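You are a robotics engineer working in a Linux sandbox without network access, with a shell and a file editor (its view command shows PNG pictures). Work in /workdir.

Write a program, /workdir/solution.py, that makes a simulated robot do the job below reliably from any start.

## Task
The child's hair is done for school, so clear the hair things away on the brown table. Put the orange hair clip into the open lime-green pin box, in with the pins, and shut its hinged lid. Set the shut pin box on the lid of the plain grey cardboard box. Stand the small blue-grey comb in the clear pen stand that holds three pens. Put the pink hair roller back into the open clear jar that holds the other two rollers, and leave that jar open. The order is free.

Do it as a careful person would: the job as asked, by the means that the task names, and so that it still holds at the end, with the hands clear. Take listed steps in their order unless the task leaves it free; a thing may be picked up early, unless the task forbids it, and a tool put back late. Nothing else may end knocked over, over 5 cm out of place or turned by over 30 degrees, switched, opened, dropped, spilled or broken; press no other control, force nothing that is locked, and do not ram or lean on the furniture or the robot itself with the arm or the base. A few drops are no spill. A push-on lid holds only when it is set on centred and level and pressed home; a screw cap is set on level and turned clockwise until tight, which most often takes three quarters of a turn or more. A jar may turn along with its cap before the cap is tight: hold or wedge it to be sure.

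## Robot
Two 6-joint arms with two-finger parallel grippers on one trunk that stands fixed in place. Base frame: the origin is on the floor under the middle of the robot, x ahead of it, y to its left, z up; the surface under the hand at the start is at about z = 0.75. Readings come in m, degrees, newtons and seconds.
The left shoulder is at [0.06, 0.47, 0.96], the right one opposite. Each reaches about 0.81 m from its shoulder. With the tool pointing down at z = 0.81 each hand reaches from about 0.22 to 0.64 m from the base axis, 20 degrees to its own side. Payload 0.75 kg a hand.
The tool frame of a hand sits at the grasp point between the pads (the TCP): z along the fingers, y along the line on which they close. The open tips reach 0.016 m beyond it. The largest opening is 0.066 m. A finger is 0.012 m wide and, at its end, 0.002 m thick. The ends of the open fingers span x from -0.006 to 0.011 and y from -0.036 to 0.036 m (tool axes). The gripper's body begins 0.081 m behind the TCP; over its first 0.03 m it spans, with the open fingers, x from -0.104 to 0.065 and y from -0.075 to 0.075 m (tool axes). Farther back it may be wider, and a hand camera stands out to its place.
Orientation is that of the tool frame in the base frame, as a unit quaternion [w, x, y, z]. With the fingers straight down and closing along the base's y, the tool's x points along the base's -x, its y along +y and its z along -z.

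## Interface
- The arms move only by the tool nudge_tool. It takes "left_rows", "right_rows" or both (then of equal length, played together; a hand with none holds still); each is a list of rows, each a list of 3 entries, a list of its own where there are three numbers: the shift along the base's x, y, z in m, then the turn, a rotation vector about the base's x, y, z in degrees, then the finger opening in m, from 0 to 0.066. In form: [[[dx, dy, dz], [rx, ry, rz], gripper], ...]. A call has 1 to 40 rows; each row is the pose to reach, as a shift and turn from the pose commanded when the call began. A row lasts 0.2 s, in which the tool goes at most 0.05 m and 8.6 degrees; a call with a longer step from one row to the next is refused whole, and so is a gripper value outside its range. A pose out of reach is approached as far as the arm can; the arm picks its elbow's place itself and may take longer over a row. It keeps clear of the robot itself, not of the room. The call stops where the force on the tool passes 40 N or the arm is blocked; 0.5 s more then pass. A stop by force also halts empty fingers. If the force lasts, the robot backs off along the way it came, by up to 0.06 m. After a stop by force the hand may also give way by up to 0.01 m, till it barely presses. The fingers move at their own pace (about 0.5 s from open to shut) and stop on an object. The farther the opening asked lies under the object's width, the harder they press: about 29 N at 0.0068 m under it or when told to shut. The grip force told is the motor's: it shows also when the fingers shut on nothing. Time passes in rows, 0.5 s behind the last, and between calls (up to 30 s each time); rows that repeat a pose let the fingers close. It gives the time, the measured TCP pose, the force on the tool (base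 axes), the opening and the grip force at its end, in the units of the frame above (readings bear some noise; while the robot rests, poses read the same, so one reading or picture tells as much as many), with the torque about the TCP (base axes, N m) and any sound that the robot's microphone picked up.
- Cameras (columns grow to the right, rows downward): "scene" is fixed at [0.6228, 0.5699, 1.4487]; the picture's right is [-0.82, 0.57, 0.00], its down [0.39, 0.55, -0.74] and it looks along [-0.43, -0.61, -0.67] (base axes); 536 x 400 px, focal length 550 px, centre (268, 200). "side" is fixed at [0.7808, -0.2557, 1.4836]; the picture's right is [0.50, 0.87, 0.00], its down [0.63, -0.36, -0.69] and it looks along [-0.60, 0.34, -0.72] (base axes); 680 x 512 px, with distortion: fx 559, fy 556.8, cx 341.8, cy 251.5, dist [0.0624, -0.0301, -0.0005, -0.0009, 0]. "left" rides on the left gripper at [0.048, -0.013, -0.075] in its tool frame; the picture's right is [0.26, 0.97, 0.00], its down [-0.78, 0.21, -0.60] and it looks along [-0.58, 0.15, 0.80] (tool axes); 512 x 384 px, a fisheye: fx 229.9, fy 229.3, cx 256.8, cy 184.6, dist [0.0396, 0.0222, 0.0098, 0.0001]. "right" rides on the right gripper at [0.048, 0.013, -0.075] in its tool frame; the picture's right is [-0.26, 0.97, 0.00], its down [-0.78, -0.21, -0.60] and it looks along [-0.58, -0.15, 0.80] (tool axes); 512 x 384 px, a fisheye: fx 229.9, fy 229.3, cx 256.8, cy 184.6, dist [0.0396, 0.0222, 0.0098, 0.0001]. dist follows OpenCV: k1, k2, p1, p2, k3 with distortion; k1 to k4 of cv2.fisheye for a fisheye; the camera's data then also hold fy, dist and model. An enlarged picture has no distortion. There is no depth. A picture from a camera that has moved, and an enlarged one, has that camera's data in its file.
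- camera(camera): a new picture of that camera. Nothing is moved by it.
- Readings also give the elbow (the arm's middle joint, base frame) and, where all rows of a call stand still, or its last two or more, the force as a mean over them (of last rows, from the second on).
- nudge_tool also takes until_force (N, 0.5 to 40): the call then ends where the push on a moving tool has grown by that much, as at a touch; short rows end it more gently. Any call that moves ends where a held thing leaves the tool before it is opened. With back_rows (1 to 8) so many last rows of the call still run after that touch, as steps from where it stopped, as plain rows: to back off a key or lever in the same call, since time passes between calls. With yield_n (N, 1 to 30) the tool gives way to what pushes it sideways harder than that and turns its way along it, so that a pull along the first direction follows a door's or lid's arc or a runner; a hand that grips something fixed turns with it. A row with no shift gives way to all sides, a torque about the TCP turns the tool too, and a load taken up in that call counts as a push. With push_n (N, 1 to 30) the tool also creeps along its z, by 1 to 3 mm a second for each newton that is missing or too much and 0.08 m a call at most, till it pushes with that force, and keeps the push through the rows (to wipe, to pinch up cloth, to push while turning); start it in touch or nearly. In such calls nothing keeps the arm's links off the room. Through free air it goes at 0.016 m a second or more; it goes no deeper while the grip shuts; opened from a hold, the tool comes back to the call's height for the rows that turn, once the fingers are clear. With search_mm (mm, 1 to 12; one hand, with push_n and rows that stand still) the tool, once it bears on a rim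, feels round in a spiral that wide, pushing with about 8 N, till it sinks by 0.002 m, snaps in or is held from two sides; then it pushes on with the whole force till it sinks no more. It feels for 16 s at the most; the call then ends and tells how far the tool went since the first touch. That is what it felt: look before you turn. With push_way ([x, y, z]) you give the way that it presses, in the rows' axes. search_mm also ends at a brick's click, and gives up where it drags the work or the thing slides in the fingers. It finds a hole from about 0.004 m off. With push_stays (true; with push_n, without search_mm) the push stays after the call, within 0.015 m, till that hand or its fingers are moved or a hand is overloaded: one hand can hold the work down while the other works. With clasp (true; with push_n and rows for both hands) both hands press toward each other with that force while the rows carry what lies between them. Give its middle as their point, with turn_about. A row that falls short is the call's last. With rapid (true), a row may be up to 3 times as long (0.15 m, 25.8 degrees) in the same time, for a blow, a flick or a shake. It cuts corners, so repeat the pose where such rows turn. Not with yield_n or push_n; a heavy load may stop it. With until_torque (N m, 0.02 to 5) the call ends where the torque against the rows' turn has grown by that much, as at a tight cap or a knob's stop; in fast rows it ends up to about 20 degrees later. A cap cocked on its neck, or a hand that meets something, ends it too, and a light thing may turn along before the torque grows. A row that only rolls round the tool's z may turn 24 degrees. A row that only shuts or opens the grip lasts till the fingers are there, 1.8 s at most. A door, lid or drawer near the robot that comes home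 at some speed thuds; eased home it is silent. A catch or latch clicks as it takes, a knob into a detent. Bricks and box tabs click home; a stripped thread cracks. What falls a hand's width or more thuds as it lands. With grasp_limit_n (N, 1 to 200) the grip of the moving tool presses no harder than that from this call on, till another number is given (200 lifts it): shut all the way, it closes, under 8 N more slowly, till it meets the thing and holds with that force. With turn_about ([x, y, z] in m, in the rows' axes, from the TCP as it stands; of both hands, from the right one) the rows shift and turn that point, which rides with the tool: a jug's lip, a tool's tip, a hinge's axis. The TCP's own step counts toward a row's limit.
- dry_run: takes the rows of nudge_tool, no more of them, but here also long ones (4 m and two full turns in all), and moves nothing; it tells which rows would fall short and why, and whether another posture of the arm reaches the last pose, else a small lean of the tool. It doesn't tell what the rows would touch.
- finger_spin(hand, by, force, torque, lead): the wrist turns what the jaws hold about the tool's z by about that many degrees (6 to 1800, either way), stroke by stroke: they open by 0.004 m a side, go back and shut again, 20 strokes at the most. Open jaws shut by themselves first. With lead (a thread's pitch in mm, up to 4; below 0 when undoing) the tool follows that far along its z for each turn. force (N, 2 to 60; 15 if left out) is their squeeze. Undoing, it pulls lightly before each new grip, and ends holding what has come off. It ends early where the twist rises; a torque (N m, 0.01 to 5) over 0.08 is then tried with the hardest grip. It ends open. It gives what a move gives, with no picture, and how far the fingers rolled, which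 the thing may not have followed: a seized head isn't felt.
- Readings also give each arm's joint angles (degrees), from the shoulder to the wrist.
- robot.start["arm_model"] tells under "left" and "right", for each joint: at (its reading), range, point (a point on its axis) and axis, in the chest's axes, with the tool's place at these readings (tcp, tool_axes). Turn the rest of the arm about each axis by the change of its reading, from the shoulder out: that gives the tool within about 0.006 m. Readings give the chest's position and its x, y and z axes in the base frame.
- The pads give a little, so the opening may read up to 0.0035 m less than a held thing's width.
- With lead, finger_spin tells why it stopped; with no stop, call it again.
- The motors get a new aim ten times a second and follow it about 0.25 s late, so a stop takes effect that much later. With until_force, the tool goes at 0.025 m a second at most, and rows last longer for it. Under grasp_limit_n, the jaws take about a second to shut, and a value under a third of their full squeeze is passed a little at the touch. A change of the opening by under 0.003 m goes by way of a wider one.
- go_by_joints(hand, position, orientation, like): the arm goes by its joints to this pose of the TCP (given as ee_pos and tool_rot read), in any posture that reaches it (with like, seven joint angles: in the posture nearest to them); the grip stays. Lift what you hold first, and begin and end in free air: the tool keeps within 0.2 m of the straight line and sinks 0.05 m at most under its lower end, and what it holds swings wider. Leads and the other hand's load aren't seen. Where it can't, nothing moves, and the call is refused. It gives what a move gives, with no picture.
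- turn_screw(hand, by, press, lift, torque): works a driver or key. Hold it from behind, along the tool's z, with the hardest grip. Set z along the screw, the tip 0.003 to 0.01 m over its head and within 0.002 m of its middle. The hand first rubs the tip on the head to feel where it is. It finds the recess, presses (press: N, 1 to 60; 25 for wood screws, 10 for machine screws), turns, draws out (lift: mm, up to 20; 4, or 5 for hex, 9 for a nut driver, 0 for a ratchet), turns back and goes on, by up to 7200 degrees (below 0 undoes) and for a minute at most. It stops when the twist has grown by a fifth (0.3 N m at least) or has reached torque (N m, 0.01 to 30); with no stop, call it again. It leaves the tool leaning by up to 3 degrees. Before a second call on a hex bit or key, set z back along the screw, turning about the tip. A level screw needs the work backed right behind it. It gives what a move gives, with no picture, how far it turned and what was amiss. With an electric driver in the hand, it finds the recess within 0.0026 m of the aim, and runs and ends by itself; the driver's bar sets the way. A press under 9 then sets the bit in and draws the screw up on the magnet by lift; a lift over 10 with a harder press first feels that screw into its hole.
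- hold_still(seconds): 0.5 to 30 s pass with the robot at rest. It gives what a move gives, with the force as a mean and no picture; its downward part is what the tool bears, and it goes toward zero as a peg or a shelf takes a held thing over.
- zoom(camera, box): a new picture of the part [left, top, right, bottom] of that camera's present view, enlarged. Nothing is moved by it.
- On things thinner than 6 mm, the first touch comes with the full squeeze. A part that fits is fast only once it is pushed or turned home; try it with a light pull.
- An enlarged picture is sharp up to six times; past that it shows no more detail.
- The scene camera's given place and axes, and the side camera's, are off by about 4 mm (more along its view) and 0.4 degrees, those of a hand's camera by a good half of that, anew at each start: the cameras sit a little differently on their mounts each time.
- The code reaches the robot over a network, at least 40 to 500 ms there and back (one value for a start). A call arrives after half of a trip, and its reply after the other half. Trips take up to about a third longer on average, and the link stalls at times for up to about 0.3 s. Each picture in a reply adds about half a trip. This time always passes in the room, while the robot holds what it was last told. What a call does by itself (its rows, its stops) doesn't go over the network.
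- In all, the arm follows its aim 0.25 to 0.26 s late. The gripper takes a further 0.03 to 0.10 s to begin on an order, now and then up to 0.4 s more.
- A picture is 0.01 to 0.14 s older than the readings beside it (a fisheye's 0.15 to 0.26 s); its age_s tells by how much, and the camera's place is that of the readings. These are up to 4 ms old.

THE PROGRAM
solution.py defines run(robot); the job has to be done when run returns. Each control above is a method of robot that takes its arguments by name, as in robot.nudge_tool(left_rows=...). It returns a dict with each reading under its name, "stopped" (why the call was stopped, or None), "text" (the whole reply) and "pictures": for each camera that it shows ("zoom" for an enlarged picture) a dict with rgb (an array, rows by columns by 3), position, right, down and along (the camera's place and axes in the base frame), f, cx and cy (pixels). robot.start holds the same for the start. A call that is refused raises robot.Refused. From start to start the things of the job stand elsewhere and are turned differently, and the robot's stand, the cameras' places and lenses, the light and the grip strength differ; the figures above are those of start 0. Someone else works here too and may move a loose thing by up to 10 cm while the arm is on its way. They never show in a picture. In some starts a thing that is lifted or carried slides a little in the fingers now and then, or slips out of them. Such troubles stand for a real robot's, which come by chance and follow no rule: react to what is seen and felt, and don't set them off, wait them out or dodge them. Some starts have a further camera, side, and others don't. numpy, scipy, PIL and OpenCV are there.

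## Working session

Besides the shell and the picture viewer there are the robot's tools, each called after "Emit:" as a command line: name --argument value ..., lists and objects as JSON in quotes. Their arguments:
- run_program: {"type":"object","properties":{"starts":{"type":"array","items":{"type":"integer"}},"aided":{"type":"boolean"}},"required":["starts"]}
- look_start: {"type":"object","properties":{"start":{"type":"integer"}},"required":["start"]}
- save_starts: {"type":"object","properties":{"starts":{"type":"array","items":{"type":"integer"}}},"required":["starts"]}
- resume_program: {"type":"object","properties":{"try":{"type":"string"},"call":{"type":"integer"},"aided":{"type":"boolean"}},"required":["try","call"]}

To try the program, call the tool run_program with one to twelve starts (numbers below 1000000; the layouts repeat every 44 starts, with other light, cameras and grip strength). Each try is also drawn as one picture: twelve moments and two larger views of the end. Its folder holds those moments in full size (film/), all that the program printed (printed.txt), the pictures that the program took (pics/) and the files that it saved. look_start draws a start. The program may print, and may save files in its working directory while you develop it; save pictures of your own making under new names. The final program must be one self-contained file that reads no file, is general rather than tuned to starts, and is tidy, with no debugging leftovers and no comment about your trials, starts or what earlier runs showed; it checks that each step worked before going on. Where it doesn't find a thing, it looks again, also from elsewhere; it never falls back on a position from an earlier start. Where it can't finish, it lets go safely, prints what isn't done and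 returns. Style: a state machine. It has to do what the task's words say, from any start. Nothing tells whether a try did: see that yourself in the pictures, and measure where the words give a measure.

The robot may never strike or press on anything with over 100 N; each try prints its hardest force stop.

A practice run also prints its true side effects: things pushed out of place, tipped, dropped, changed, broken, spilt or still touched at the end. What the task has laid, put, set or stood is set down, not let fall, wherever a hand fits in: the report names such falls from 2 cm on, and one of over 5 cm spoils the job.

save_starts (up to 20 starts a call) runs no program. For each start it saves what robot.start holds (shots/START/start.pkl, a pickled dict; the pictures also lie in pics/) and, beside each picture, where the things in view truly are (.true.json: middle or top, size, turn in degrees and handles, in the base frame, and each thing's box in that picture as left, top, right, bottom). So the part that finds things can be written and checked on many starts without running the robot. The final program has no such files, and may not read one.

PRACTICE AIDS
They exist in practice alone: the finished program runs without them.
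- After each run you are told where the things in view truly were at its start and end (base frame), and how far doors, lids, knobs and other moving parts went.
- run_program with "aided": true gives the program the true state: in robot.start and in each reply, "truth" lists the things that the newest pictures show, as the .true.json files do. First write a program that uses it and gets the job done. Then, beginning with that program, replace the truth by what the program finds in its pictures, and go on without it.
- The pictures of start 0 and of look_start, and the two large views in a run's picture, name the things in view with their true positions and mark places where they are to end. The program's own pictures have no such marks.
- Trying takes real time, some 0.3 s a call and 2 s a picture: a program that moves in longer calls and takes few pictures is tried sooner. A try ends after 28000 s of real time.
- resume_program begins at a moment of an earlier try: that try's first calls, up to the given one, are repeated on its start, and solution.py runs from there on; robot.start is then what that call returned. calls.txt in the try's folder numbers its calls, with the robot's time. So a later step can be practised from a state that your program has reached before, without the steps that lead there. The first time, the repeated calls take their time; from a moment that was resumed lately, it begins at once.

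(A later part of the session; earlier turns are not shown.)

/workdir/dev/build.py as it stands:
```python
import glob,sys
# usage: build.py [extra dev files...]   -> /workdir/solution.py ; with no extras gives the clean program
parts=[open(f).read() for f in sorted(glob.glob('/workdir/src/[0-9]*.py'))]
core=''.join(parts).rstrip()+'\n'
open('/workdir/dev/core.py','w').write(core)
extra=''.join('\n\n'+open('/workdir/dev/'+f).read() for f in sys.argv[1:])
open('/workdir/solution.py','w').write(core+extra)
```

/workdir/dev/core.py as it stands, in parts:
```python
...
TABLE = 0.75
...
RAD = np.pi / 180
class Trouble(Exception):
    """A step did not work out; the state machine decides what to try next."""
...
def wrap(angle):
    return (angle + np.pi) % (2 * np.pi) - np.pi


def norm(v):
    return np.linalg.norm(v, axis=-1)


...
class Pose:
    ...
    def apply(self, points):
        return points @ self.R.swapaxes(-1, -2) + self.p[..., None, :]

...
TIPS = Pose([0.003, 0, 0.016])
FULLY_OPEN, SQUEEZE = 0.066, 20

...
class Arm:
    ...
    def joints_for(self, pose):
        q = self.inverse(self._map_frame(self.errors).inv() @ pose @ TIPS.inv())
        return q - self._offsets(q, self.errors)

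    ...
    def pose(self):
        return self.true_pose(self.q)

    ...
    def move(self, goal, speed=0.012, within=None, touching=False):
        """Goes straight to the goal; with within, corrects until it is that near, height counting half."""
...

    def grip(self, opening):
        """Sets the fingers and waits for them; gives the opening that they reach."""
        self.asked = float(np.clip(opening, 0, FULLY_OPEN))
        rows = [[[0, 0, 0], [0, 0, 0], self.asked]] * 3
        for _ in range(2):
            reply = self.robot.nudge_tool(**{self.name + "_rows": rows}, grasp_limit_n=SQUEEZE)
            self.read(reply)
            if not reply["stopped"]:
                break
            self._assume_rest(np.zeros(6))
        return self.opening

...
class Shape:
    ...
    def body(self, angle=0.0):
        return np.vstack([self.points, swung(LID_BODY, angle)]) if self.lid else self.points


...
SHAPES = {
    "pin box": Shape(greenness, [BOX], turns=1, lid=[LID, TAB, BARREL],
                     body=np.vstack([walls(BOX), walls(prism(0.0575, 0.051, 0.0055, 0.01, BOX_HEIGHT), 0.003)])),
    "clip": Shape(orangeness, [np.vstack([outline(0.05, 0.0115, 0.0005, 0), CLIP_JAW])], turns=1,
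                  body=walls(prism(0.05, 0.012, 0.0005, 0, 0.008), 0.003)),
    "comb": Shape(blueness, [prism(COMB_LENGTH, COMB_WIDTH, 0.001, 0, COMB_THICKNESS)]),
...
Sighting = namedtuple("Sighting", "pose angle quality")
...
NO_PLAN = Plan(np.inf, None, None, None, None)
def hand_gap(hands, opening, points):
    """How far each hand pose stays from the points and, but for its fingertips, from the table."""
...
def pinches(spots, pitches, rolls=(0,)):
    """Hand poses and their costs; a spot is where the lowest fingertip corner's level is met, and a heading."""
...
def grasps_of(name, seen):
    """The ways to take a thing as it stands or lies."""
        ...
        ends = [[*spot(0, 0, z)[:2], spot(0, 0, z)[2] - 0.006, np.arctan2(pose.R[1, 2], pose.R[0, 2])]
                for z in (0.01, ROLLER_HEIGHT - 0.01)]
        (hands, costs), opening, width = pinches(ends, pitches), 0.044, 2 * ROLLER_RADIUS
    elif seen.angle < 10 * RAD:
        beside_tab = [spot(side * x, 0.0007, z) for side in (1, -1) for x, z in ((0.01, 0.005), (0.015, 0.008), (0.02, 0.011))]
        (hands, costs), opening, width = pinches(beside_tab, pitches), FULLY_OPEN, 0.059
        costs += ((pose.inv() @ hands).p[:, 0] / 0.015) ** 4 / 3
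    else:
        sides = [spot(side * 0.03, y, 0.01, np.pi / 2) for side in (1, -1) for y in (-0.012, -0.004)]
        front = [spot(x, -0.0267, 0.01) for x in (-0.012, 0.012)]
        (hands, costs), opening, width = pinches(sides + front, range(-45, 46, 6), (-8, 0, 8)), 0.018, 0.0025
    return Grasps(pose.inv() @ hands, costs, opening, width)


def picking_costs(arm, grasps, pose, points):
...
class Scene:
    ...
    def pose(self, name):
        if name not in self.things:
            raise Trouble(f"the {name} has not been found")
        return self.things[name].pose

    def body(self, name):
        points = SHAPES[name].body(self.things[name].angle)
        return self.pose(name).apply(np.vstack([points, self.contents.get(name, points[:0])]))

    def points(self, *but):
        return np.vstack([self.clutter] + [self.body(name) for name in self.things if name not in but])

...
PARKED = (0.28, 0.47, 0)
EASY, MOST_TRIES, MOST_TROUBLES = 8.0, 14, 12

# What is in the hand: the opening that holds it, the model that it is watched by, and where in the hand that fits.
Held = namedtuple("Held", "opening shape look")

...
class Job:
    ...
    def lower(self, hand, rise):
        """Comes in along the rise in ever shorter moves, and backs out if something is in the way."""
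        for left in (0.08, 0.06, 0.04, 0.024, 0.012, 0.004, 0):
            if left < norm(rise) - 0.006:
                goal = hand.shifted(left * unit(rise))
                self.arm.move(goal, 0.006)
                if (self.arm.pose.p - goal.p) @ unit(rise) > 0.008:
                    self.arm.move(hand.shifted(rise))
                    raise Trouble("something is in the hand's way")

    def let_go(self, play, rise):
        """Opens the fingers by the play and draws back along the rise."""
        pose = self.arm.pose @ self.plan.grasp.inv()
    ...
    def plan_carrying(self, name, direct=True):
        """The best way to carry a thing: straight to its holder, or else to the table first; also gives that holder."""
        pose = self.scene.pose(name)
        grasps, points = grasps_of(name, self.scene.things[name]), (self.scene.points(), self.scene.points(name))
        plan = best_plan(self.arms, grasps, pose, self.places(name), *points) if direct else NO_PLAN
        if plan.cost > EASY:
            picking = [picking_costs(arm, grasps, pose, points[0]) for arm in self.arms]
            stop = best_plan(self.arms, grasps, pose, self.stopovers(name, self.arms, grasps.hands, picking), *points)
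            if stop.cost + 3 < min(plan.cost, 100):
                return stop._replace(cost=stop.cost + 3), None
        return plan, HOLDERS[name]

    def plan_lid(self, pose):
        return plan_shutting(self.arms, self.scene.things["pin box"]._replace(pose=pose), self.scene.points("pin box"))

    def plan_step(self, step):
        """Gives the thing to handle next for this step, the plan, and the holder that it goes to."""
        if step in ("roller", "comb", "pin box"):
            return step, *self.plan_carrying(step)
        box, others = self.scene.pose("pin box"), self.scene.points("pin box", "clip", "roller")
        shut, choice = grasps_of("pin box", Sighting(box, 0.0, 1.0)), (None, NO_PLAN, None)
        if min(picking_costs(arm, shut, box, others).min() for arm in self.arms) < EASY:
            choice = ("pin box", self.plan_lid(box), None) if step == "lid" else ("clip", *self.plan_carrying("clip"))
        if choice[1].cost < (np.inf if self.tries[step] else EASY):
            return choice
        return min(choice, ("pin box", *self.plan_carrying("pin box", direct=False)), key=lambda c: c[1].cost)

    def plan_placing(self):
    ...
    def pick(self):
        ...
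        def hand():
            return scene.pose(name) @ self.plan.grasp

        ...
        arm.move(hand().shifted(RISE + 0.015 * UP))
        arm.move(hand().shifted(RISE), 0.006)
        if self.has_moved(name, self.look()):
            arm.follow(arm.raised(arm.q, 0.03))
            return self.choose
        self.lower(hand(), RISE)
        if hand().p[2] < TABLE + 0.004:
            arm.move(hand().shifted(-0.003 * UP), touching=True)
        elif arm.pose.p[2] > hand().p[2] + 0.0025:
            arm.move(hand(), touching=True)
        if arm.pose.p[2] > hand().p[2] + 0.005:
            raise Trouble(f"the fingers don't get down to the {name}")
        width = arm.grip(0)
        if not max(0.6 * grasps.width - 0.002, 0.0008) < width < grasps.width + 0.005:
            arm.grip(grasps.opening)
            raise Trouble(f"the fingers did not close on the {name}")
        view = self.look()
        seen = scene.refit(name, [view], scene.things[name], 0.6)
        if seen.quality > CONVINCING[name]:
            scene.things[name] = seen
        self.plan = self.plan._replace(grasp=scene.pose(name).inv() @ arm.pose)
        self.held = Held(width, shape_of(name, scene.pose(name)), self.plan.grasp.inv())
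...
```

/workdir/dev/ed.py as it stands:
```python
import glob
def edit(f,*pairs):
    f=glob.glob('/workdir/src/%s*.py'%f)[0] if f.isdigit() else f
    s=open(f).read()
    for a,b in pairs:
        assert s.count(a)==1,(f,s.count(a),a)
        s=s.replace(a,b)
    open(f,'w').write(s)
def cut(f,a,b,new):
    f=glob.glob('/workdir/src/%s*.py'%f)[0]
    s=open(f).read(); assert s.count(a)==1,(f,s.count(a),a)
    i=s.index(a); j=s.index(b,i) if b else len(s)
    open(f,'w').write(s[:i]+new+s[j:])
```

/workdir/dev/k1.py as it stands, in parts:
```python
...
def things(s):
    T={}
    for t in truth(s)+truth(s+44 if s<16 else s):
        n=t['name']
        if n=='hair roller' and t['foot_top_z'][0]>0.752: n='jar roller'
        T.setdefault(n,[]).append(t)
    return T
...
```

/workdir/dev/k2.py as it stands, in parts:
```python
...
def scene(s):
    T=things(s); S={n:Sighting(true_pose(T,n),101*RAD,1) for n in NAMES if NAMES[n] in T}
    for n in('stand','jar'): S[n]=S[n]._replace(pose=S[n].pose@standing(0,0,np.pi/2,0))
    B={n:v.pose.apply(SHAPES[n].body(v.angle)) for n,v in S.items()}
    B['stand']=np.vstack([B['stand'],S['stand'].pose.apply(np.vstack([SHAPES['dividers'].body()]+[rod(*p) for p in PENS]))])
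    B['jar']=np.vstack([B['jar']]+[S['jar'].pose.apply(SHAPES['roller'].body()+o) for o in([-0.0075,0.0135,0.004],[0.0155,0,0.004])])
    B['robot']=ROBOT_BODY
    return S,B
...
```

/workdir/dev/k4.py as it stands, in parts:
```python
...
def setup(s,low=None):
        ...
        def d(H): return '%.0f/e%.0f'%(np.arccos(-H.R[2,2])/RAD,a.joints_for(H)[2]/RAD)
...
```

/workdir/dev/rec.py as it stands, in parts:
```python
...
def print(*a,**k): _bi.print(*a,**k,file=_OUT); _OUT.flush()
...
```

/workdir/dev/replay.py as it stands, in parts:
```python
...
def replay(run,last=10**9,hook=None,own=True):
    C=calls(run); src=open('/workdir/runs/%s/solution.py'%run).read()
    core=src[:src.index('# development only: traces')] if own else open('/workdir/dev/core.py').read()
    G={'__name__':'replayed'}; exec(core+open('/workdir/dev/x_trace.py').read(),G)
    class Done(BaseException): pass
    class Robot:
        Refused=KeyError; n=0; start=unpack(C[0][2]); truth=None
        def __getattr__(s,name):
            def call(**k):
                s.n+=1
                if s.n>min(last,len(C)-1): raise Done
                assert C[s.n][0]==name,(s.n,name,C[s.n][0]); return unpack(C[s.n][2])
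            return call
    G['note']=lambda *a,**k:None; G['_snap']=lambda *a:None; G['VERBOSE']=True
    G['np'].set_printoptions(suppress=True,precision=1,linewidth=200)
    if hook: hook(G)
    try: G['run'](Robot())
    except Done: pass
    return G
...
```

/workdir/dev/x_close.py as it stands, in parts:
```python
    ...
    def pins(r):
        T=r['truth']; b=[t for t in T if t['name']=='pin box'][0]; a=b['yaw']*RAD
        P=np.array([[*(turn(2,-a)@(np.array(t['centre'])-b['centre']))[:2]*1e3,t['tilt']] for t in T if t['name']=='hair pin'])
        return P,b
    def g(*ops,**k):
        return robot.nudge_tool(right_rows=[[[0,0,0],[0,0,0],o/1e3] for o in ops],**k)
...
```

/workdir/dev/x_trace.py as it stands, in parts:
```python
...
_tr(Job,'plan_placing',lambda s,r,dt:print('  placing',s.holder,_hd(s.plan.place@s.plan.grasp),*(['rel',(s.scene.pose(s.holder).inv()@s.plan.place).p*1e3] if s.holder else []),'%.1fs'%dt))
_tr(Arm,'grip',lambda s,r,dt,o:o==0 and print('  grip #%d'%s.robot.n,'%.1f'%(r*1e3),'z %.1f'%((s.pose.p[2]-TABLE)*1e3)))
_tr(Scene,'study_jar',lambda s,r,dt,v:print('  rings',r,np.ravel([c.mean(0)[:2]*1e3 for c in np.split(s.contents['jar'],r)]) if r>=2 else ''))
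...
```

```bash
cd /workdir/dev && cat > g3.py <<'E'
from k4 import *
for s in eval(sys.argv[1]):
    job=setup(s); sc=job.scene; box=sc.pose('pin box'); ang=sc.things['pin box'].angle
    arm=min(job.arms,key=lambda a:norm(a.shoulder-box.p)); d=box.p-arm.shoulder
    print(s,arm.name,'box',(box.p[:2]*1e3).round(),'dist %.0f'%(norm(d[:2])*1e3),'lid dir vs to-shoulder %.0f'%(wrap(box.yaw+np.pi/2-np.arctan2(-d[1],-d[0]))/RAD),'lid %.0f'%(ang/RAD))
    others=sc.points('pin box')
    for a in (ang,115*RAD):
      own=box.apply(SHAPES['pin box'].body(a)); lid=own[own[:,2]>TABLE+0.0205]
      line=''
      for p in (12,15,18,21,24,27,30):
        best=None
        for side in(1,-1):
            spot=[*box.apply(np.array([[side*0.03,-0.014,0.011]]))[0],box.yaw+np.pi/2]
            H,c=pinches([spot],[p,-p]); q=arm.joints_for(H); g=hand_gap(H,0.014,lid); go=hand_gap(H,0.014,others)
            for i in range(4):
                if H.R[i,:2,2]@d[:2]>0 and (q[i,3:]>arm.low[3:]).all() and (q[i,3:]<arm.high[3:]).all():
                    sc_=min(q[i,2]/RAD-40,0)+min(g[i]*1e3-5,0)*2+min(go[i]*1e3-5,0)*2
                    if best is None or sc_>best[0]: best=(sc_,q[i,2]/RAD,g[i]*1e3,go[i]*1e3)
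        line+=' p%d e%.0f g%.0f/%.0f'%(p,*best[1:]) if best else ' -'
      print('    ',line)
E
python3 g3.py '[1,45,19,30,20,24,33,13,3,17,18,34]'
```

```text
1 right box [ 636. -175.] dist 647 lid dir vs to-shoulder -8 lid 101
      p12 e11 g10/27 p15 e18 g3/25 p18 e30 g3/21 p21 e40 g1/19 p24 e49 g-3/17 p27 e57 g-7/14 p30 e57 g-10/11
      p12 e11 g18/27 p15 e18 g4/25 p18 e30 g10/21 p21 e40 g6/19 p24 e47 g4/16 p27 e52 g2/13 p30 e57 g-1/11
45 right box [ 636. -175.] dist 647 lid dir vs to-shoulder -8 lid 101
      p12 e11 g10/27 p15 e18 g3/25 p18 e30 g3/21 p21 e40 g1/19 p24 e49 g-3/17 p27 e57 g-7/14 p30 e57 g-10/11
      p12 e11 g18/27 p15 e18 g4/25 p18 e30 g10/21 p21 e40 g6/19 p24 e47 g4/16 p27 e52 g2/13 p30 e57 g-1/11
19 right box [ 646. -164.] dist 661 lid dir vs to-shoulder -136 lid 101
      p12 e31 g28/24 p15 e38 g31/23 p18 e41 g31/23 p21 e46 g31/22 p24 e50 g31/21 p27 e53 g31/21 p30 e57 g31/20
      p12 e31 g31/24 p15 e38 g31/23 p18 e41 g31/23 p21 e46 g31/22 p24 e50 g31/21 p27 e53 g31/21 p30 e57 g31/20
30 right box [578. -92.] dist 641 lid dir vs to-shoulder 5 lid 101
      p12 e11 g5/31 p15 e11 g3/30 p18 e38 g3/28 p21 e45 g1/27 p24 e52 g-3/26 p27 e57 g-7/25 p30 e61 g-10/24
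      p12 e11 g6/31 p15 e11 g4/30 p18 e38 g10/28 p21 e45 g6/27 p24 e52 g4/26 p27 e57 g2/25 p30 e61 g-1/24
20 right box [537. -33.] dist 647 lid dir vs to-shoulder -12 lid 101
      p12 e11 g10/18 p15 e30 g6/18 p18 e40 g3/18 p21 e47 g1/15 p24 e53 g-3/11 p27 e58 g-7/6 p30 e62 g-10/2
      p12 e11 g18/18 p15 e30 g14/18 p18 e40 g10/18 p21 e47 g6/15 p24 e53 g4/11 p27 e58 g2/6 p30 e62 g-1/2
24 right box [ 606. -109.] dist 655 lid dir vs to-shoulder 45 lid 101
      p12 e11 g10/31 p15 e24 g6/31 p18 e34 g3/30 p21 e40 g1/29 p24 e45 g-3/28 p27 e49 g-7/28 p30 e53 g-10/28
      p12 e11 g18/31 p15 e24 g14/31 p18 e34 g10/30 p21 e40 g6/29 p24 e45 g4/28 p27 e49 g2/28 p30 e53 g-1/28
33 right box [568. -73.] dist 645 lid dir vs to-shoulder 21 lid 101
      p12 e23 g10/30 p15 e36 g6/24 p18 e43 g3/19 p21 e50 g1/14 p24 e55 g-3/10 p27 e46 g-7/31 p30 e52 g-10/31
      p12 e23 g18/30 p15 e36 g14/24 p18 e43 g10/19 p21 e50 g6/14 p24 e55 g4/10 p27 e59 g2/6 p30 e52 g-1/31
13 right box [577. -20.] dist 685 lid dir vs to-shoulder -142 lid 101
      p12 e11 g31/31 p15 e11 g31/31 p18 e25 g31/31 p21 e34 g31/31 p24 e41 g31/31 p27 e43 g31/31 p30 e48 g31/31
      p12 e11 g31/31 p15 e11 g31/31 p18 e25 g31/31 p21 e34 g31/31 p24 e41 g31/31 p27 e43 g31/31 p30 e48 g31/31
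3 right box [627. -67.] dist 696 lid dir vs to-shoulder 110 lid 101
      p12 e11 g31/31 p15 e11 g31/31 p18 e11 g31/31 p21 e11 g31/31 p24 e11 g31/31 p27 e11 g31/31 p30 e11 g31/31
      p12 e11 g31/31 p15 e11 g31/31 p18 e11 g31/31 p21 e11 g31/31 p24 e11 g31/31 p27 e11 g31/31 p30 e11 g31/31
17 left box [558.  30.] dist 665 lid dir vs to-shoulder -110 lid 101
      p12 e11 g31/20 p15 e11 g31/16 p18 e11 g31/12 p21 e11 g31/9 p24 e11 g31/5 p27 e11 g31/15 p30 e19 g31/11
      p12 e11 g31/20 p15 e11 g31/16 p18 e11 g31/12 p21 e11 g31/9 p24 e11 g31/5 p27 e11 g31/15 p30 e19 g31/11
18 right box [541. -47.] dist 641 lid dir vs to-shoulder 87 lid 101
      p12 e11 g10/25 p15 e11 g6/29 p18 e11 g3/24 p21 e11 g1/20 p24 e11 g-3/29 p27 e11 g-7/25 p30 e11 g-10/9
      p12 e11 g18/25 p15 e11 g14/29 p18 e11 g10/24 p21 e11 g6/20 p24 e11 g4/16 p27 e11 g2/12 p30 e11 g-1/21
34 right box [487. -17.] dist 622 lid dir vs to-shoulder 15 lid 101
      p12 e43 g10/8 p15 e50 g6/10 p18 e56 g3/12 p21 e60 g1/13 p24 e65 g-3/14 p27 e69 g-7/10 p30 e72 g-10/7
      p12 e43 g18/8 p15 e50 g14/10 p18 e56 g10/12 p21 e60 g6/13 p24 e65 g4/14 p27 e69 g2/10 p30 e72 g-1/7
```

```bash
cd /workdir/dev && python3 - <<'E'
from ed import *
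edit('60',("""        sides = [spot(side * 0.03, y, 0.01, np.pi / 2) for side in (1, -1) for y in (-0.012, -0.004)]
        front = [spot(x, -0.0267, 0.01) for x in (-0.012, 0.012)]
        (hands, costs), opening, width = pinches(sides + front, range(-45, 46, 6), (-8, 0, 8)), 0.018, 0.0025
""","""        # The open box is taken by a wall, with the pads upright: a twist as they close would toss the pins.
        sides = [spot(side * 0.03, y, 0.011, np.pi / 2) for side in (1, -1) for y in (-0.014, -0.005)]
        front = [spot(x, -0.0267, 0.011) for x in (-0.015, 0, 0.015)]
        (hands, costs), opening, width = pinches(sides + front, range(-54, 55, 3)), 0.018, 0.0025
"""))
edit('70',("""    def body(self, name):
        points = SHAPES[name].body(self.things[name].angle)
""","""    def body(self, name, lid_swing=1.0):
        points = SHAPES[name].body(self.things[name].angle * lid_swing)
"""))
edit('80',("""        pose = self.scene.pose(name)
        grasps, points = grasps_of(name, self.scene.things[name]), (self.scene.points(), self.scene.points(name))
""","""        pose, others = self.scene.pose(name), self.scene.points(name)
        grasps, points = grasps_of(name, self.scene.things[name]), (np.vstack([others, self.scene.body(name, LID_GIVE)]), others)
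"""),
("""self.scene.points("pin box"))

    def plan_step""","""self.scene.points("pin box", "clip"))

    def plan_step"""),
("""        shut, choice = grasps_of("pin box", Sighting(box, 0.0, 1.0)), (None, NO_PLAN, None)
        if min(picking_costs(arm, shut, box, others).min() for arm in self.arms) < EASY:
            choice = ("pin box", self.plan_lid(box), None) if step == "lid" else ("clip", *self.plan_carrying("clip"))
        if choice[1].cost < (np.inf if self.tries[step] else EASY):
            return choice
        return min(choice, ("pin box", *self.plan_carrying("pin box", direct=False)), key=lambda c: c[1].cost)
""","""        shut, shutting = grasps_of("pin box", Sighting(box, 0.0, 1.0)), self.plan_lid(box)
        choice = ("pin box", shutting, None) if step == "lid" else ("clip", *self.plan_carrying("clip"))
        hardest = max(choice[1].cost, shutting.cost, min(picking_costs(arm, shut, box, others).min() for arm in self.arms))
        if hardest < (np.inf if self.tries[step] else EASY):
            return choice
        nearer = ("pin box", *self.plan_carrying("pin box", direct=False))
        return nearer if nearer[1].cost < hardest + 2 else choice
"""),
("""EASY, MOST_TRIES, MOST_TROUBLES = 8.0, 14, 12
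""","""EASY, MOST_TRIES, MOST_TROUBLES = 8.0, 14, 12
# An open lid swings back by this factor, and no harm done, if a finger brushes it.
LID_GIVE = 1.08
"""),
("""                    raise Trouble("something is in the hand's way")
""","""                    raise Trouble("something is in the hand's way")
        if self.arm.pose.p[2] > hand.p[2] + 0.0025:
            self.arm.move(hand, touching=True)
"""),
("""        elif arm.pose.p[2] > hand().p[2] + 0.0025:
            arm.move(hand(), touching=True)
""",""),
("""        width = arm.grip(0)
""","""        arm.grip(0, FIRST_TOUCH)
        width = arm.grip(0)
"""))
edit('30',("FULLY_OPEN, SQUEEZE = 0.066, 20","FULLY_OPEN, FIRST_TOUCH, SQUEEZE = 0.066, 2, 20"),
("    def grip(self, opening):","    def grip(self, opening, force=SQUEEZE):"),("grasp_limit_n=SQUEEZE)","grasp_limit_n=force)"))
edit('x_trace.py',("lambda s,r,dt,o:o==0 and print","lambda s,r,dt,o,*f:o==0 and not f and print"))
E
python3 build.py; export OMP_NUM_THREADS=1; unset PATCH; ( python3 k4.py 'range(0,44,2)' > /tmp/a0.txt & python3 k4.py 'range(1,44,2)' > /tmp/a1.txt; wait ); sort -n /tmp/a0.txt /tmp/a1.txt > /tmp/new.txt; diff /tmp/base.txt /tmp/new.txt | grep '^>' | sed 's/| \(ller\|comb\)[^|]*//g' | cut -c1-200
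```

```text
>  1 | box* r 11.3 18/e41>18/e81 | clip r 2.5 15/e87>15/e66 | lid r 0.4 15/e100 | box l 5.3 20/e61>20/e48
>  3 | box* r 8.6 36/e53>36/e72 | clip r 3.4 10/e62>10/e51 | lid r 0.4 15/e88 | box l 4.7 20/e62>20/e55
> 13 | box* r 9.4 30/e46>30/e89 | clip r 2.9 12/e69>12/e59 | lid l 0.8 15/e82 | box l 4.7 20/e70>20/e56
> 17 | box* l 7.3 27/e53>27/e62 | clip r 5.6 16/e84>27/e51 | lid l 0.9 30/e60 | box l 4.6 20/e66>20/e57
> 18 | box* r 10.6 18/e54>18/e82 | clip r 6.7 45/e54>34/e86 | lid r 0.4 30/e99 | box l 5.9 25/e58>25/e54
> 19 | box* r 7.6 30/e52>30/e98 | clip r 3.8 20/e58>20/e89 | lid l 0.6 15/e99 | box l 5.8 25/e58>25/e55
> 20 | box* r 9.6 21/e47>21/e57 | clip r 3.7 25/e56>25/e93 | lid l 0.6 15/e99 | box l 5.8 25/e58>25/e55
> 30 | box* r 8.9 21/e45>21/e88 | clip r 2.9 5/e60>5/e62 | lid r 0.4 30/e110 | box l 4.7 20/e63>20/e57
> 32 | box* r 6.3 24/e55>24/e80 | clip r 3.0 15/e82>15/e64 | lid l 0.6 15/e105 | box l 5.1 25/e71>25/e54
> 33 | box* r 7.2 21/e50>21/e87 | clip r 3.3 10/e69>10/e59 | lid r 0.4 15/e92 | box l 4.8 25/e57>25/e62
> 34 | box* r 6.6 15/e55>15/e89 | clip r 3.1 15/e70>15/e58 | lid r 0.4 15/e104 | box l 5.3 35/e57>35/e80
> 35 | box* r 6.8 33/e57>33/e68 | clip r 7.7 37/e45>37/e67 | lid r 0.4 15/e83 | box l 4.4 25/e61>25/e58
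> 38 | box* r 5.7 6/e55>6/e60 | clip r 8.8 21/e47>22/e53 | lid r 0.4 15/e83 | box l 4.7 20/e69>20/e55
```

```bash
cd /workdir/dev && python3 build.py x_trace.py rec.py; df -h /workdir | tail -1
```

```text
/dev/vda        252G  3.1G   79G   4% /
```

Emit:
run_program --starts '[24,19,1,17,30,3,18,38]' --aided true

```text
start 24: the program ran to its end; ended at 509 s after 243 calls; force stops 0; side effects: none; picture: runs/031_start24/film.png
truly, at the start (base frame, m): orange hair clip middle [0.656, -0.175, 0.751], turned -142.0 degrees; pin box middle [0.606, -0.109, 0.76], turned 168.0 degrees; pin box lid middle [0.598, -0.148, 0.799], turned to 101.1 degrees (shut 0.0, open 115.0); gift box lid middle [0.636, 0.128, 0.811], turned -45.0 degrees; fine comb middle [0.319, 0.036, 0.751], turned -45.0 degrees; pen stand middle [0.417, 0.177, 0.788], turned -45.0 degrees; hair roller middle [0.449, -0.148, 0.78], turned 110.0 degrees; roller jar middle [0.495, 0.071, 0.794], turned -45.0 degrees; pen middle [0.408, 0.176, 0.812], turned -42.0 degrees; pen middle [0.431, 0.153, 0.811], turned -46.0 degrees; pen middle [0.416, 0.193, 0.808], turned -44.0 degrees; hair roller middle [0.48, 0.075, 0.784], turned -99.0 degrees; hair roller middle [0.506, 0.082, 0.784], turned -99.0 degrees; charging plug middle [0.48, 0.261, 0.753], turned -174.0 degrees; folded notice middle [0.339, 0.401, 0.765], its own corners [[0.305, 0.317, 0.75], [0.331, 0.32, 0.807], [0.314, 0.479, 0.807], [0.288, 0.476, 0.75]], 53% lying open
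truly, at the end (base frame, m): orange hair clip middle [0.637, 0.123, 0.82], turned 178.0 degrees; pin box middle [0.637, 0.126, 0.823], turned 180.0 degrees; pin box lid middle [0.637, 0.127, 0.837], turned to -0.0 degrees (shut 0.0, open 115.0); gift box lid middle [0.637, 0.127, 0.811], turned -45.0 degrees; fine comb middle [0.41, 0.162, 0.801], turned -45.0 degrees; pen stand middle [0.417, 0.177, 0.788], turned -45.0 degrees; hair roller middle [0.493, 0.058, 0.784], turned 110.0 degrees; roller jar middle [0.492, 0.072, 0.794], turned -44.0 degrees; folded notice middle [0.339, 0.401, 0.765], its own corners [[0.305, 0.317, 0.75], [0.331, 0.32, 0.807], [0.314, 0.479, 0.807], [0.288, 0.476, 0.75]], 53% lying open; phone middle [0.455, 0.388, 0.754], turned -174.0 degrees; pen middle [0.416, 0.193, 0.808], turned -44.0 degrees; pen middle [0.409, 0.177, 0.813], turned -40.0 degrees; charging plug middle [0.48, 0.261, 0.753], turned -174.0 degrees; pen middle [0.431, 0.153, 0.812], turned -52.0 degrees; right wardrobe door middle [0.034, 0.846, 1.019], turned to 0.0 degrees (shut 0.0, open 88.0)
truly, parts that move: pin box lid turns from 0 (shut) to 115 (open) degrees: 101.1 at the start, 0 to 109 on the way, -0 at the end; orange hair clip jaw turns from 0 (shut) to 26 (open) degrees: -0 at the start, -0 to -0 on the way, -0 at the end; right wardrobe door turns from 0 (shut) to 88 (open) degrees: 0 at the start, 0 to 0 on the way, 0 at the end

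start 19: the program ran to its end; ended at 883 s after 449 calls; force stops 0; side effects: none; picture: runs/031_start19/film.png
truly, at the start (base frame, m): orange hair clip middle [0.595, -0.201, 0.751], turned -27.0 degrees; pin box middle [0.646, -0.164, 0.76], turned -18.0 degrees; pin box lid middle [0.657, -0.126, 0.799], turned to 101.1 degrees (shut 0.0, open 115.0); gift box lid middle [0.601, 0.092, 0.811], turned -45.0 degrees; fine comb middle [0.284, 0.001, 0.751], turned -45.0 degrees; pen stand middle [0.382, 0.141, 0.788], turned -45.0 degrees; hair roller middle [0.477, -0.148, 0.78], turned 171.0 degrees; roller jar middle [0.46, 0.035, 0.794], turned -45.0 degrees; pen middle [0.373, 0.141, 0.812], turned -42.0 degrees; pen middle [0.396, 0.118, 0.811], turned -46.0 degrees; pen middle [0.381, 0.157, 0.808], turned -44.0 degrees; hair roller middle [0.445, 0.04, 0.784], turned -100.0 degrees; hair roller middle [0.471, 0.046, 0.784], turned -100.0 degrees; orange hair clip jaw middle [0.598, -0.202, 0.758], turned to -0.0 degrees (shut 0.0, open 26.0); charging plug middle [0.445, 0.225, 0.753], turned -174.0 degrees; hair pin middle [0.641, -0.178, 0.755], turned -23.0 degrees
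truly, at the end (base frame, m): orange hair clip middle [0.444, -0.082, 0.757], turned -155.0 degrees; pin box middle [0.452, -0.089, 0.76], turned 146.0 degrees; pin box lid middle [0.452, -0.089, 0.774], turned to -0.0 degrees (shut 0.0, open 115.0); gift box lid middle [0.601, 0.092, 0.811], turned -45.0 degrees; fine comb middle [0.377, 0.125, 0.806], turned 135.0 degrees; pen stand middle [0.382, 0.141, 0.788], turned -45.0 degrees; hair roller middle [0.465, 0.021, 0.784], turned 168.0 degrees; roller jar middle [0.46, 0.035, 0.794], turned -45.0 degrees; orange hair clip jaw middle [0.442, -0.084, 0.764], turned to -0.0 degrees (shut 0.0, open 26.0); hair pin middle [0.449, -0.084, 0.755], turned 143.0 degrees; hair pin middle [0.455, -0.075, 0.755], turned 132.0 degrees; hair roller middle [0.445, 0.039, 0.784], turned -99.0 degrees; hair roller middle [0.471, 0.046, 0.784], turned -99.0 degrees; pen middle [0.396, 0.118, 0.812], turned -46.0 degrees; gift box middle [0.601, 0.092, 0.779], turned -45.0 degrees; pen middle [0.373, 0.141, 0.813], turned -41.0 degrees
truly, parts that move: pin box lid turns from 0 (shut) to 115 (open) degrees: 101.1 at the start, -0 to 101.4 on the way, -0 at the end; orange hair clip jaw turns from 0 (shut) to 26 (open) degrees: -0 at the start, -0 to -0 on the way, -0 at the end; right wardrobe door turns from 0 (shut) to 88 (open) degrees: 0 at the start, 0 to 0 on the way, 0 at the end; trinket box lid turns from 0 (shut) to 105 (open) degrees: -0 at the start, -0 to -0 on the way, -0 at the end; radio tuning knob turns from 0 (shut) to 270 (open) degrees: 0 at the start, 0 to 0 on the way, 0 at the end

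start 1: the program ran to its end; ended at 580 s after 260 calls; force stops 0; side effects: none; picture: runs/031_start1/film.png
truly, at the start (base frame, m): orange hair clip middle [0.506, -0.211, 0.751], turned 165.0 degrees; pin box middle [0.636, -0.175, 0.76], turned 109.0 degrees; pin box lid middle [0.599, -0.187, 0.799], turned to 101.1 degrees (shut 0.0, open 115.0); gift box lid middle [0.601, 0.092, 0.811], turned -45.0 degrees; fine comb middle [0.284, 0.001, 0.751], turned -45.0 degrees; pen stand middle [0.382, 0.141, 0.788], turned -45.0 degrees; hair roller middle [0.556, -0.128, 0.78], turned 38.0 degrees; roller jar middle [0.46, 0.035, 0.794], turned -45.0 degrees; pen middle [0.396, 0.118, 0.811], turned -46.0 degrees; pen middle [0.373, 0.141, 0.812], turned -42.0 degrees; pen middle [0.381, 0.157, 0.808], turned -44.0 degrees; hair roller middle [0.445, 0.04, 0.784], turned -100.0 degrees; hair roller middle [0.471, 0.046, 0.784], turned -100.0 degrees; charging plug middle [0.445, 0.225, 0.753], turned -174.0 degrees; gift box middle [0.601, 0.092, 0.779], turned -45.0 degrees; folded notice middle [0.304, 0.366, 0.765], its own corners [[0.27, 0.282, 0.75], [0.295, 0.284, 0.807], [0.279, 0.443, 0.807], [0.253, 0.441, 0.75]], 53% lying open
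truly, at the end (base frame, m): orange hair clip middle [0.602, 0.092, 0.82], turned -165.0 degrees; pin box middle [0.602, 0.092, 0.823], turned 165.0 degrees; pin box lid middle [0.602, 0.093, 0.837], turned to -0.0 degrees (shut 0.0, open 115.0); gift box lid middle [0.601, 0.092, 0.811], turned -45.0 degrees; fine comb middle [0.373, 0.121, 0.801], turned 132.0 degrees; pen stand middle [0.379, 0.137, 0.788], turned -50.0 degrees; hair roller middle [0.462, 0.026, 0.784], turned 38.0 degrees; roller jar middle [0.458, 0.036, 0.794], turned -43.0 degrees; folded notice middle [0.304, 0.366, 0.765], its own corners [[0.27, 0.282, 0.75], [0.295, 0.284, 0.807], [0.279, 0.443, 0.807], [0.253, 0.441, 0.75]], 53% lying open; phone middle [0.419, 0.352, 0.754], turned -174.0 degrees; pen middle [0.379, 0.153, 0.808], turned -50.0 degrees; charging plug middle [0.445, 0.225, 0.753], turned -174.0 degrees; pen middle [0.372, 0.137, 0.812], turned -45.0 degrees; pen middle [0.391, 0.112, 0.811], turned -42.0 degrees; right wardrobe door middle [-0.001, 0.811, 1.019], turned to 0.0 degrees (shut 0.0, open 88.0)
truly, parts that move: pin box lid turns from 0 (shut) to 115 (open) degrees: 101.1 at the start, -0 to 104.9 on the way, -0 at the end; orange hair clip jaw turns from 0 (shut) to 26 (open) degrees: -0 at the start, -0 to -0 on the way, -0 at the end; right wardrobe door turns from 0 (shut) to 88 (open) degrees: 0 at the start, 0 to 0 on the way, 0 at the end; trinket box lid turns from 0 (shut) to 105 (open) degrees: -0 at the start, -0 to -0 on the way, -0 at the end; radio tuning knob turns from 0 (shut) to 270 (open) degrees: 0 at the start, 0 to 0 on the way, 0 at the end

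start 17: the program ran to its end; ended at 465 s after 227 calls; force stops 1, the hardest at 41 N; side effects: none; picture: runs/031_start17/film.png
truly, at the start (base frame, m): orange hair clip middle [0.442, -0.1, 0.751], turned -122.0 degrees; pin box middle [0.558, 0.03, 0.76], turned -61.0 degrees; pin box lid middle [0.592, 0.049, 0.799], turned to 101.1 degrees (shut 0.0, open 115.0); gift box lid middle [0.566, 0.198, 0.811], turned -45.0 degrees; fine comb middle [0.248, 0.107, 0.751], turned -45.0 degrees; pen stand middle [0.346, 0.247, 0.788], turned -45.0 degrees; hair roller middle [0.489, -0.051, 0.78], turned -106.0 degrees; roller jar middle [0.424, 0.141, 0.794], turned -45.0 degrees; pen middle [0.36, 0.224, 0.811], turned -46.0 degrees; pen middle [0.337, 0.247, 0.812], turned -42.0 degrees; pen middle [0.345, 0.263, 0.808], turned -44.0 degrees; hair roller middle [0.409, 0.146, 0.784], turned -100.0 degrees; hair roller middle [0.435, 0.152, 0.784], turned -100.0 degrees; orange hair clip jaw middle [0.441, -0.102, 0.758], turned to -0.0 degrees (shut 0.0, open 26.0); charging plug middle [0.409, 0.331, 0.753], turned -174.0 degrees; gift box middle [0.566, 0.198, 0.779], turned -45.0 degrees
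truly, at the end (base frame, m): orange hair clip middle [0.57, 0.198, 0.82], turned -2.0 degrees; pin box middle [0.567, 0.199, 0.823], turned 45.0 degrees; pin box lid middle [0.567, 0.198, 0.837], turned to -0.0 degrees (shut 0.0, open 115.0); gift box lid middle [0.566, 0.198, 0.811], turned -45.0 degrees; fine comb middle [0.34, 0.231, 0.802], turned -45.0 degrees; pen stand middle [0.346, 0.247, 0.788], turned -45.0 degrees; hair roller middle [0.428, 0.126, 0.784], turned -123.0 degrees; roller jar middle [0.425, 0.139, 0.794], turned -50.0 degrees; folded notice middle [0.269, 0.472, 0.765], its own corners [[0.234, 0.388, 0.75], [0.26, 0.39, 0.807], [0.244, 0.549, 0.807], [0.218, 0.547, 0.75]], 53% lying open; phone middle [0.384, 0.458, 0.754], turned -174.0 degrees; pen middle [0.345, 0.263, 0.808], turned -44.0 degrees; pen middle [0.338, 0.247, 0.813], turned -41.0 degrees; charging plug middle [0.409, 0.331, 0.753], turned -174.0 degrees; pen middle [0.361, 0.224, 0.812], turned -46.0 degrees; hair roller middle [0.41, 0.145, 0.784], turned -104.0 degrees; radio tuning knob middle [0.627, 0.478, 0.777], turned to 0.0 degrees (shut 0.0, open 270.0)
truly, parts that move: pin box lid turns from 0 (shut) to 115 (open) degrees: 101.1 at the start, 0 to 101.3 on the way, -0 at the end; orange hair clip jaw turns from 0 (shut) to 26 (open) degrees: -0 at the start, -0 to -0 on the way, -0 at the end; radio tuning knob turns from 0 (shut) to 270 (open) degrees: 0 at the start, 0 to 0 on the way, 0 at the end; right arm of the glasses turns from 0 (shut) to 78 (open) degrees: -0 at the start, -0 to -0 on the way, -0 at the end

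start 30: the program ran to its end; ended at 529 s after 254 calls; force stops 0; side effects: none; picture: runs/031_start30/film.png
truly, at the start (base frame, m): orange hair clip middle [0.514, -0.185, 0.751], turned -101.0 degrees; pin box middle [0.578, -0.092, 0.76], turned 131.0 degrees; pin box lid middle [0.548, -0.117, 0.799], turned to 101.1 degrees (shut 0.0, open 115.0); gift box lid middle [0.566, 0.127, 0.811], turned -45.0 degrees; fine comb middle [0.248, 0.036, 0.751], turned -45.0 degrees; pen stand middle [0.346, 0.177, 0.788], turned -45.0 degrees; hair roller middle [0.521, -0.06, 0.78], turned -30.0 degrees; roller jar middle [0.424, 0.071, 0.794], turned -45.0 degrees; pen middle [0.337, 0.176, 0.812], turned -42.0 degrees; pen middle [0.36, 0.153, 0.811], turned -46.0 degrees; pen middle [0.345, 0.192, 0.808], turned -44.0 degrees; hair roller middle [0.409, 0.075, 0.784], turned -100.0 degrees; hair roller middle [0.435, 0.081, 0.784], turned -100.0 degrees; charging plug middle [0.409, 0.261, 0.753], turned -174.0 degrees; gift box middle [0.566, 0.127, 0.779], turned -45.0 degrees; orange hair clip jaw middle [0.514, -0.187, 0.758], turned to -0.0 degrees (shut 0.0, open 26.0)
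truly, at the end (base frame, m): orange hair clip middle [0.572, 0.128, 0.82], turned 162.0 degrees; pin box middle [0.57, 0.126, 0.823], turned -149.0 degrees; pin box lid middle [0.57, 0.127, 0.837], turned to -0.0 degrees (shut 0.0, open 115.0); gift box lid middle [0.566, 0.127, 0.811], turned -45.0 degrees; fine comb middle [0.342, 0.161, 0.806], turned -45.0 degrees; pen stand middle [0.346, 0.177, 0.788], turned -45.0 degrees; hair roller middle [0.431, 0.054, 0.784], turned -15.0 degrees; roller jar middle [0.425, 0.07, 0.794], turned -44.0 degrees; folded notice middle [0.269, 0.401, 0.765], its own corners [[0.234, 0.317, 0.75], [0.26, 0.32, 0.807], [0.244, 0.479, 0.807], [0.218, 0.476, 0.75]], 53% lying open; phone middle [0.384, 0.388, 0.754], turned -174.0 degrees; pen middle [0.345, 0.192, 0.808], turned -44.0 degrees; charging plug middle [0.409, 0.261, 0.753], turned -174.0 degrees; pen middle [0.338, 0.176, 0.813], turned -41.0 degrees; pen middle [0.361, 0.153, 0.812], turned -47.0 degrees; radio tuning knob middle [0.627, 0.407, 0.777], turned to 0.0 degrees (shut 0.0, open 270.0); trinket box lid middle [0.692, 0.5, 0.904], turned to -0.0 degrees (shut 0.0, open 105.0)
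truly, parts that move: pin box lid turns from 0 (shut) to 115 (open) degrees: 101.1 at the start, 0 to 104.6 on the way, -0 at the end; orange hair clip jaw turns from 0 (shut) to 26 (open) degrees: -0 at the start, -0 to -0 on the way, -0 at the end; radio tuning knob turns from 0 (shut) to 270 (open) degrees: 0 at the start, 0 to 0 on the way, 0 at the end; trinket box lid turns from 0 (shut) to 105 (open) degrees: -0 at the start, -0 to -0 on the way, -0 at the end

start 3: the program ran to its end; ended at 488 s after 213 calls; force stops 1, the hardest at 40 N; side effects: none; picture: runs/031_start3/film.png
truly, at the start (base frame, m): orange hair clip middle [0.509, -0.167, 0.751], turned 116.0 degrees; pin box middle [0.627, -0.067, 0.76], turned -125.0 degrees; pin box lid middle [0.659, -0.09, 0.799], turned to 101.1 degrees (shut 0.0, open 115.0); gift box lid middle [0.601, 0.163, 0.811], turned -45.0 degrees; fine comb middle [0.284, 0.071, 0.751], turned -45.0 degrees; pen stand middle [0.382, 0.212, 0.788], turned -45.0 degrees; hair roller middle [0.423, -0.096, 0.78], turned 45.0 degrees; roller jar middle [0.46, 0.106, 0.794], turned -45.0 degrees; pen middle [0.373, 0.211, 0.812], turned -42.0 degrees; pen middle [0.396, 0.188, 0.811], turned -46.0 degrees; pen middle [0.381, 0.228, 0.808], turned -44.0 degrees; hair roller middle [0.445, 0.11, 0.784], turned -100.0 degrees; hair roller middle [0.471, 0.117, 0.784], turned -100.0 degrees; charging plug middle [0.445, 0.296, 0.753], turned -174.0 degrees; orange hair clip jaw middle [0.508, -0.164, 0.758], turned to -0.0 degrees (shut 0.0, open 26.0); folded notice middle [0.304, 0.436, 0.765], its own corners [[0.27, 0.352, 0.75], [0.295, 0.355, 0.807], [0.279, 0.514, 0.807], [0.253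, 0.511, 0.75]], 53% lying open
truly, at the end (base frame, m): orange hair clip middle [0.604, 0.162, 0.82], turned -91.0 degrees; pin box middle [0.602, 0.162, 0.823], turned -44.0 degrees; pin box lid middle [0.601, 0.162, 0.837], turned to -0.0 degrees (shut 0.0, open 115.0); gift box lid middle [0.601, 0.162, 0.811], turned -45.0 degrees; fine comb middle [0.377, 0.196, 0.805], turned -45.0 degrees; pen stand middle [0.382, 0.212, 0.788], turned -45.0 degrees; hair roller middle [0.466, 0.091, 0.784], turned 30.0 degrees; roller jar middle [0.461, 0.105, 0.794], turned -50.0 degrees; folded notice middle [0.304, 0.436, 0.765], its own corners [[0.27, 0.352, 0.75], [0.295, 0.355, 0.807], [0.279, 0.514, 0.807], [0.253, 0.511, 0.75]], 53% lying open; phone middle [0.419, 0.423, 0.754], turned -174.0 degrees; pen middle [0.381, 0.228, 0.808], turned -44.0 degrees; pen middle [0.373, 0.212, 0.813], turned -41.0 degrees; charging plug middle [0.445, 0.296, 0.753], turned -174.0 degrees; pen middle [0.396, 0.188, 0.812], turned -46.0 degrees; radio tuning knob middle [0.662, 0.443, 0.777], turned to 0.0 degrees (shut 0.0, open 270.0)
truly, parts that move: pin box lid turns from 0 (shut) to 115 (open) degrees: 101.1 at the start, 0 to 101.5 on the way, -0 at the end; orange hair clip jaw turns from 0 (shut) to 26 (open) degrees: -0 at the start, -0 to -0 on the way, -0 at the end; radio tuning knob turns from 0 (shut) to 270 (open) degrees: 0 at the start, 0 to 0 on the way, 0 at the end

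start 18: the program ran to its end; ended at 1190 s after 550 calls; force stops 0; side effects: hair pin tipped; hair pin tipped; hair pin tipped; picture: runs/031_start18/film.png
truly, at the start (base frame, m): orange hair clip middle [0.663, -0.113, 0.751], turned 2.0 degrees; pin box middle [0.541, -0.047, 0.76], turned -142.0 degrees; pin box lid middle [0.566, -0.079, 0.799], turned to 101.1 degrees (shut 0.0, open 115.0); gift box lid middle [0.601, 0.092, 0.811], turned -45.0 degrees; fine comb middle [0.284, 0.001, 0.751], turned -45.0 degrees; pen stand middle [0.382, 0.141, 0.788], turned -45.0 degrees; hair roller middle [0.55, -0.146, 0.78], turned 56.0 degrees; roller jar middle [0.46, 0.035, 0.794], turned -45.0 degrees; pen middle [0.373, 0.141, 0.812], turned -42.0 degrees; pen middle [0.396, 0.118, 0.811], turned -46.0 degrees; pen middle [0.381, 0.157, 0.808], turned -44.0 degrees; hair roller middle [0.445, 0.04, 0.784], turned -100.0 degrees; hair roller middle [0.471, 0.046, 0.784], turned -100.0 degrees; hair pin middle [0.533, -0.036, 0.755], turned -147.0 degrees; hair pin middle [0.541, -0.047, 0.755], turned -142.0 degrees; hair pin middle [0.55, -0.058, 0.755], turned -137.0 degrees
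truly, at the end (base frame, m): orange hair clip middle [0.496, 0.007, 0.759], turned -96.0 degrees; pin box middle [0.437, -0.096, 0.76], turned 150.0 degrees; pin box lid middle [0.416, -0.131, 0.799], turned to 103.6 degrees (shut 0.0, open 115.0); gift box lid middle [0.601, 0.092, 0.811], turned -45.0 degrees; fine comb middle [0.374, 0.128, 0.801], turned -44.0 degrees; pen stand middle [0.382, 0.141, 0.788], turned -45.0 degrees; hair roller middle [0.463, 0.021, 0.784], turned 86.0 degrees; roller jar middle [0.46, 0.034, 0.794], turned -48.0 degrees; folded notice middle [0.304, 0.366, 0.765], its own corners [[0.27, 0.282, 0.75], [0.295, 0.284, 0.807], [0.279, 0.443, 0.807], [0.253, 0.441, 0.75]], 53% lying open; phone middle [0.419, 0.352, 0.754], turned -174.0 degrees; pen middle [0.381, 0.157, 0.808], turned -44.0 degrees; charging plug middle [0.445, 0.225, 0.753], turned -174.0 degrees; pen middle [0.373, 0.141, 0.813], turned -41.0 degrees; pen middle [0.396, 0.118, 0.811], turned -46.0 degrees; right wardrobe door middle [-0.001, 0.811, 1.019], turned to 0.0 degrees (shut 0.0, open 88.0)
truly, parts that move: pin box lid turns from 0 (shut) to 115 (open) degrees: 101.1 at the start, 101.1 to 103.6 on the way, 103.6 at the end; right wardrobe door turns from 0 (shut) to 88 (open) degrees: 0 at the start, 0 to 0 on the way, 0 at the end; orange hair clip jaw turns from 0 (shut) to 26 (open) degrees: -0 at the start, -0 to 0.7 on the way, -0 at the end; radio tuning knob turns from 0 (shut) to 270 (open) degrees: 0 at the start, 0 to 0 on the way, 0 at the end; trinket box lid turns from 0 (shut) to 105 (open) degrees: -0 at the start, -0 to -0 on the way, -0 at the end
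solution.py:1916: RuntimeWarning: invalid value encountered in arccos
  def _hd(H): z=H.R[:,2]; return '(%.0f,%.0f,%.0f) tilt %.0f az %.0f cam %s'%(*((H.p-TABLE*UP)*1e3),np.arccos(-z[2])/RAD,np.arctan2(z[1],z[0])/RAD,'up' if H.R[2,0]>0 else 'dn')

start 38: the program ran to its end; ended at 493 s after 234 calls; force stops 0; side effects: none; picture: runs/031_start38/film.png
truly, at the start (base frame, m): orange hair clip middle [0.521, -0.022, 0.751], turned 138.0 degrees; pin box middle [0.515, -0.131, 0.76], turned 111.0 degrees; pin box lid middle [0.478, -0.145, 0.799], turned to 101.1 degrees (shut 0.0, open 115.0); gift box lid middle [0.601, 0.163, 0.811], turned -45.0 degrees; fine comb middle [0.284, 0.071, 0.751], turned -45.0 degrees; pen stand middle [0.382, 0.212, 0.788], turned -45.0 degrees; hair roller middle [0.375, 0.0, 0.78], turned 121.0 degrees; roller jar middle [0.46, 0.106, 0.794], turned -45.0 degrees; pen middle [0.373, 0.211, 0.812], turned -42.0 degrees; pen middle [0.396, 0.188, 0.811], turned -46.0 degrees; pen middle [0.381, 0.228, 0.808], turned -44.0 degrees; hair roller middle [0.445, 0.11, 0.784], turned -100.0 degrees; hair roller middle [0.471, 0.117, 0.784], turned -100.0 degrees; hair pin middle [0.503, -0.136, 0.755], turned 116.0 degrees; hair pin middle [0.516, -0.131, 0.755], turned 111.0 degrees; hair pin middle [0.529, -0.126, 0.755], turned 106.0 degrees
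truly, at the end (base frame, m): orange hair clip middle [0.604, 0.16, 0.825], turned -133.0 degrees; pin box middle [0.601, 0.162, 0.823], turned 14.0 degrees; pin box lid middle [0.601, 0.161, 0.837], turned to -0.0 degrees (shut 0.0, open 115.0); gift box lid middle [0.601, 0.163, 0.811], turned -45.0 degrees; fine comb middle [0.374, 0.198, 0.801], turned -44.0 degrees; pen stand middle [0.382, 0.212, 0.788], turned -45.0 degrees; hair roller middle [0.465, 0.079, 0.784], turned 128.0 degrees; roller jar middle [0.462, 0.096, 0.794], turned -47.0 degrees; folded notice middle [0.304, 0.436, 0.765], its own corners [[0.27, 0.352, 0.75], [0.295, 0.355, 0.807], [0.279, 0.514, 0.807], [0.253, 0.511, 0.75]], 53% lying open; phone middle [0.419, 0.423, 0.754], turned -174.0 degrees; pen middle [0.381, 0.228, 0.808], turned -44.0 degrees; pen middle [0.373, 0.212, 0.813], turned -41.0 degrees; charging plug middle [0.445, 0.296, 0.753], turned -174.0 degrees; pen middle [0.396, 0.188, 0.811], turned -47.0 degrees
truly, parts that move: pin box lid turns from 0 (shut) to 115 (open) degrees: 101.1 at the start, -0 to 101.3 on the way, -0 at the end; orange hair clip jaw turns from 0 (shut) to 26 (open) degrees: -0 at the start, -0 to -0 on the way, -0 at the end
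```

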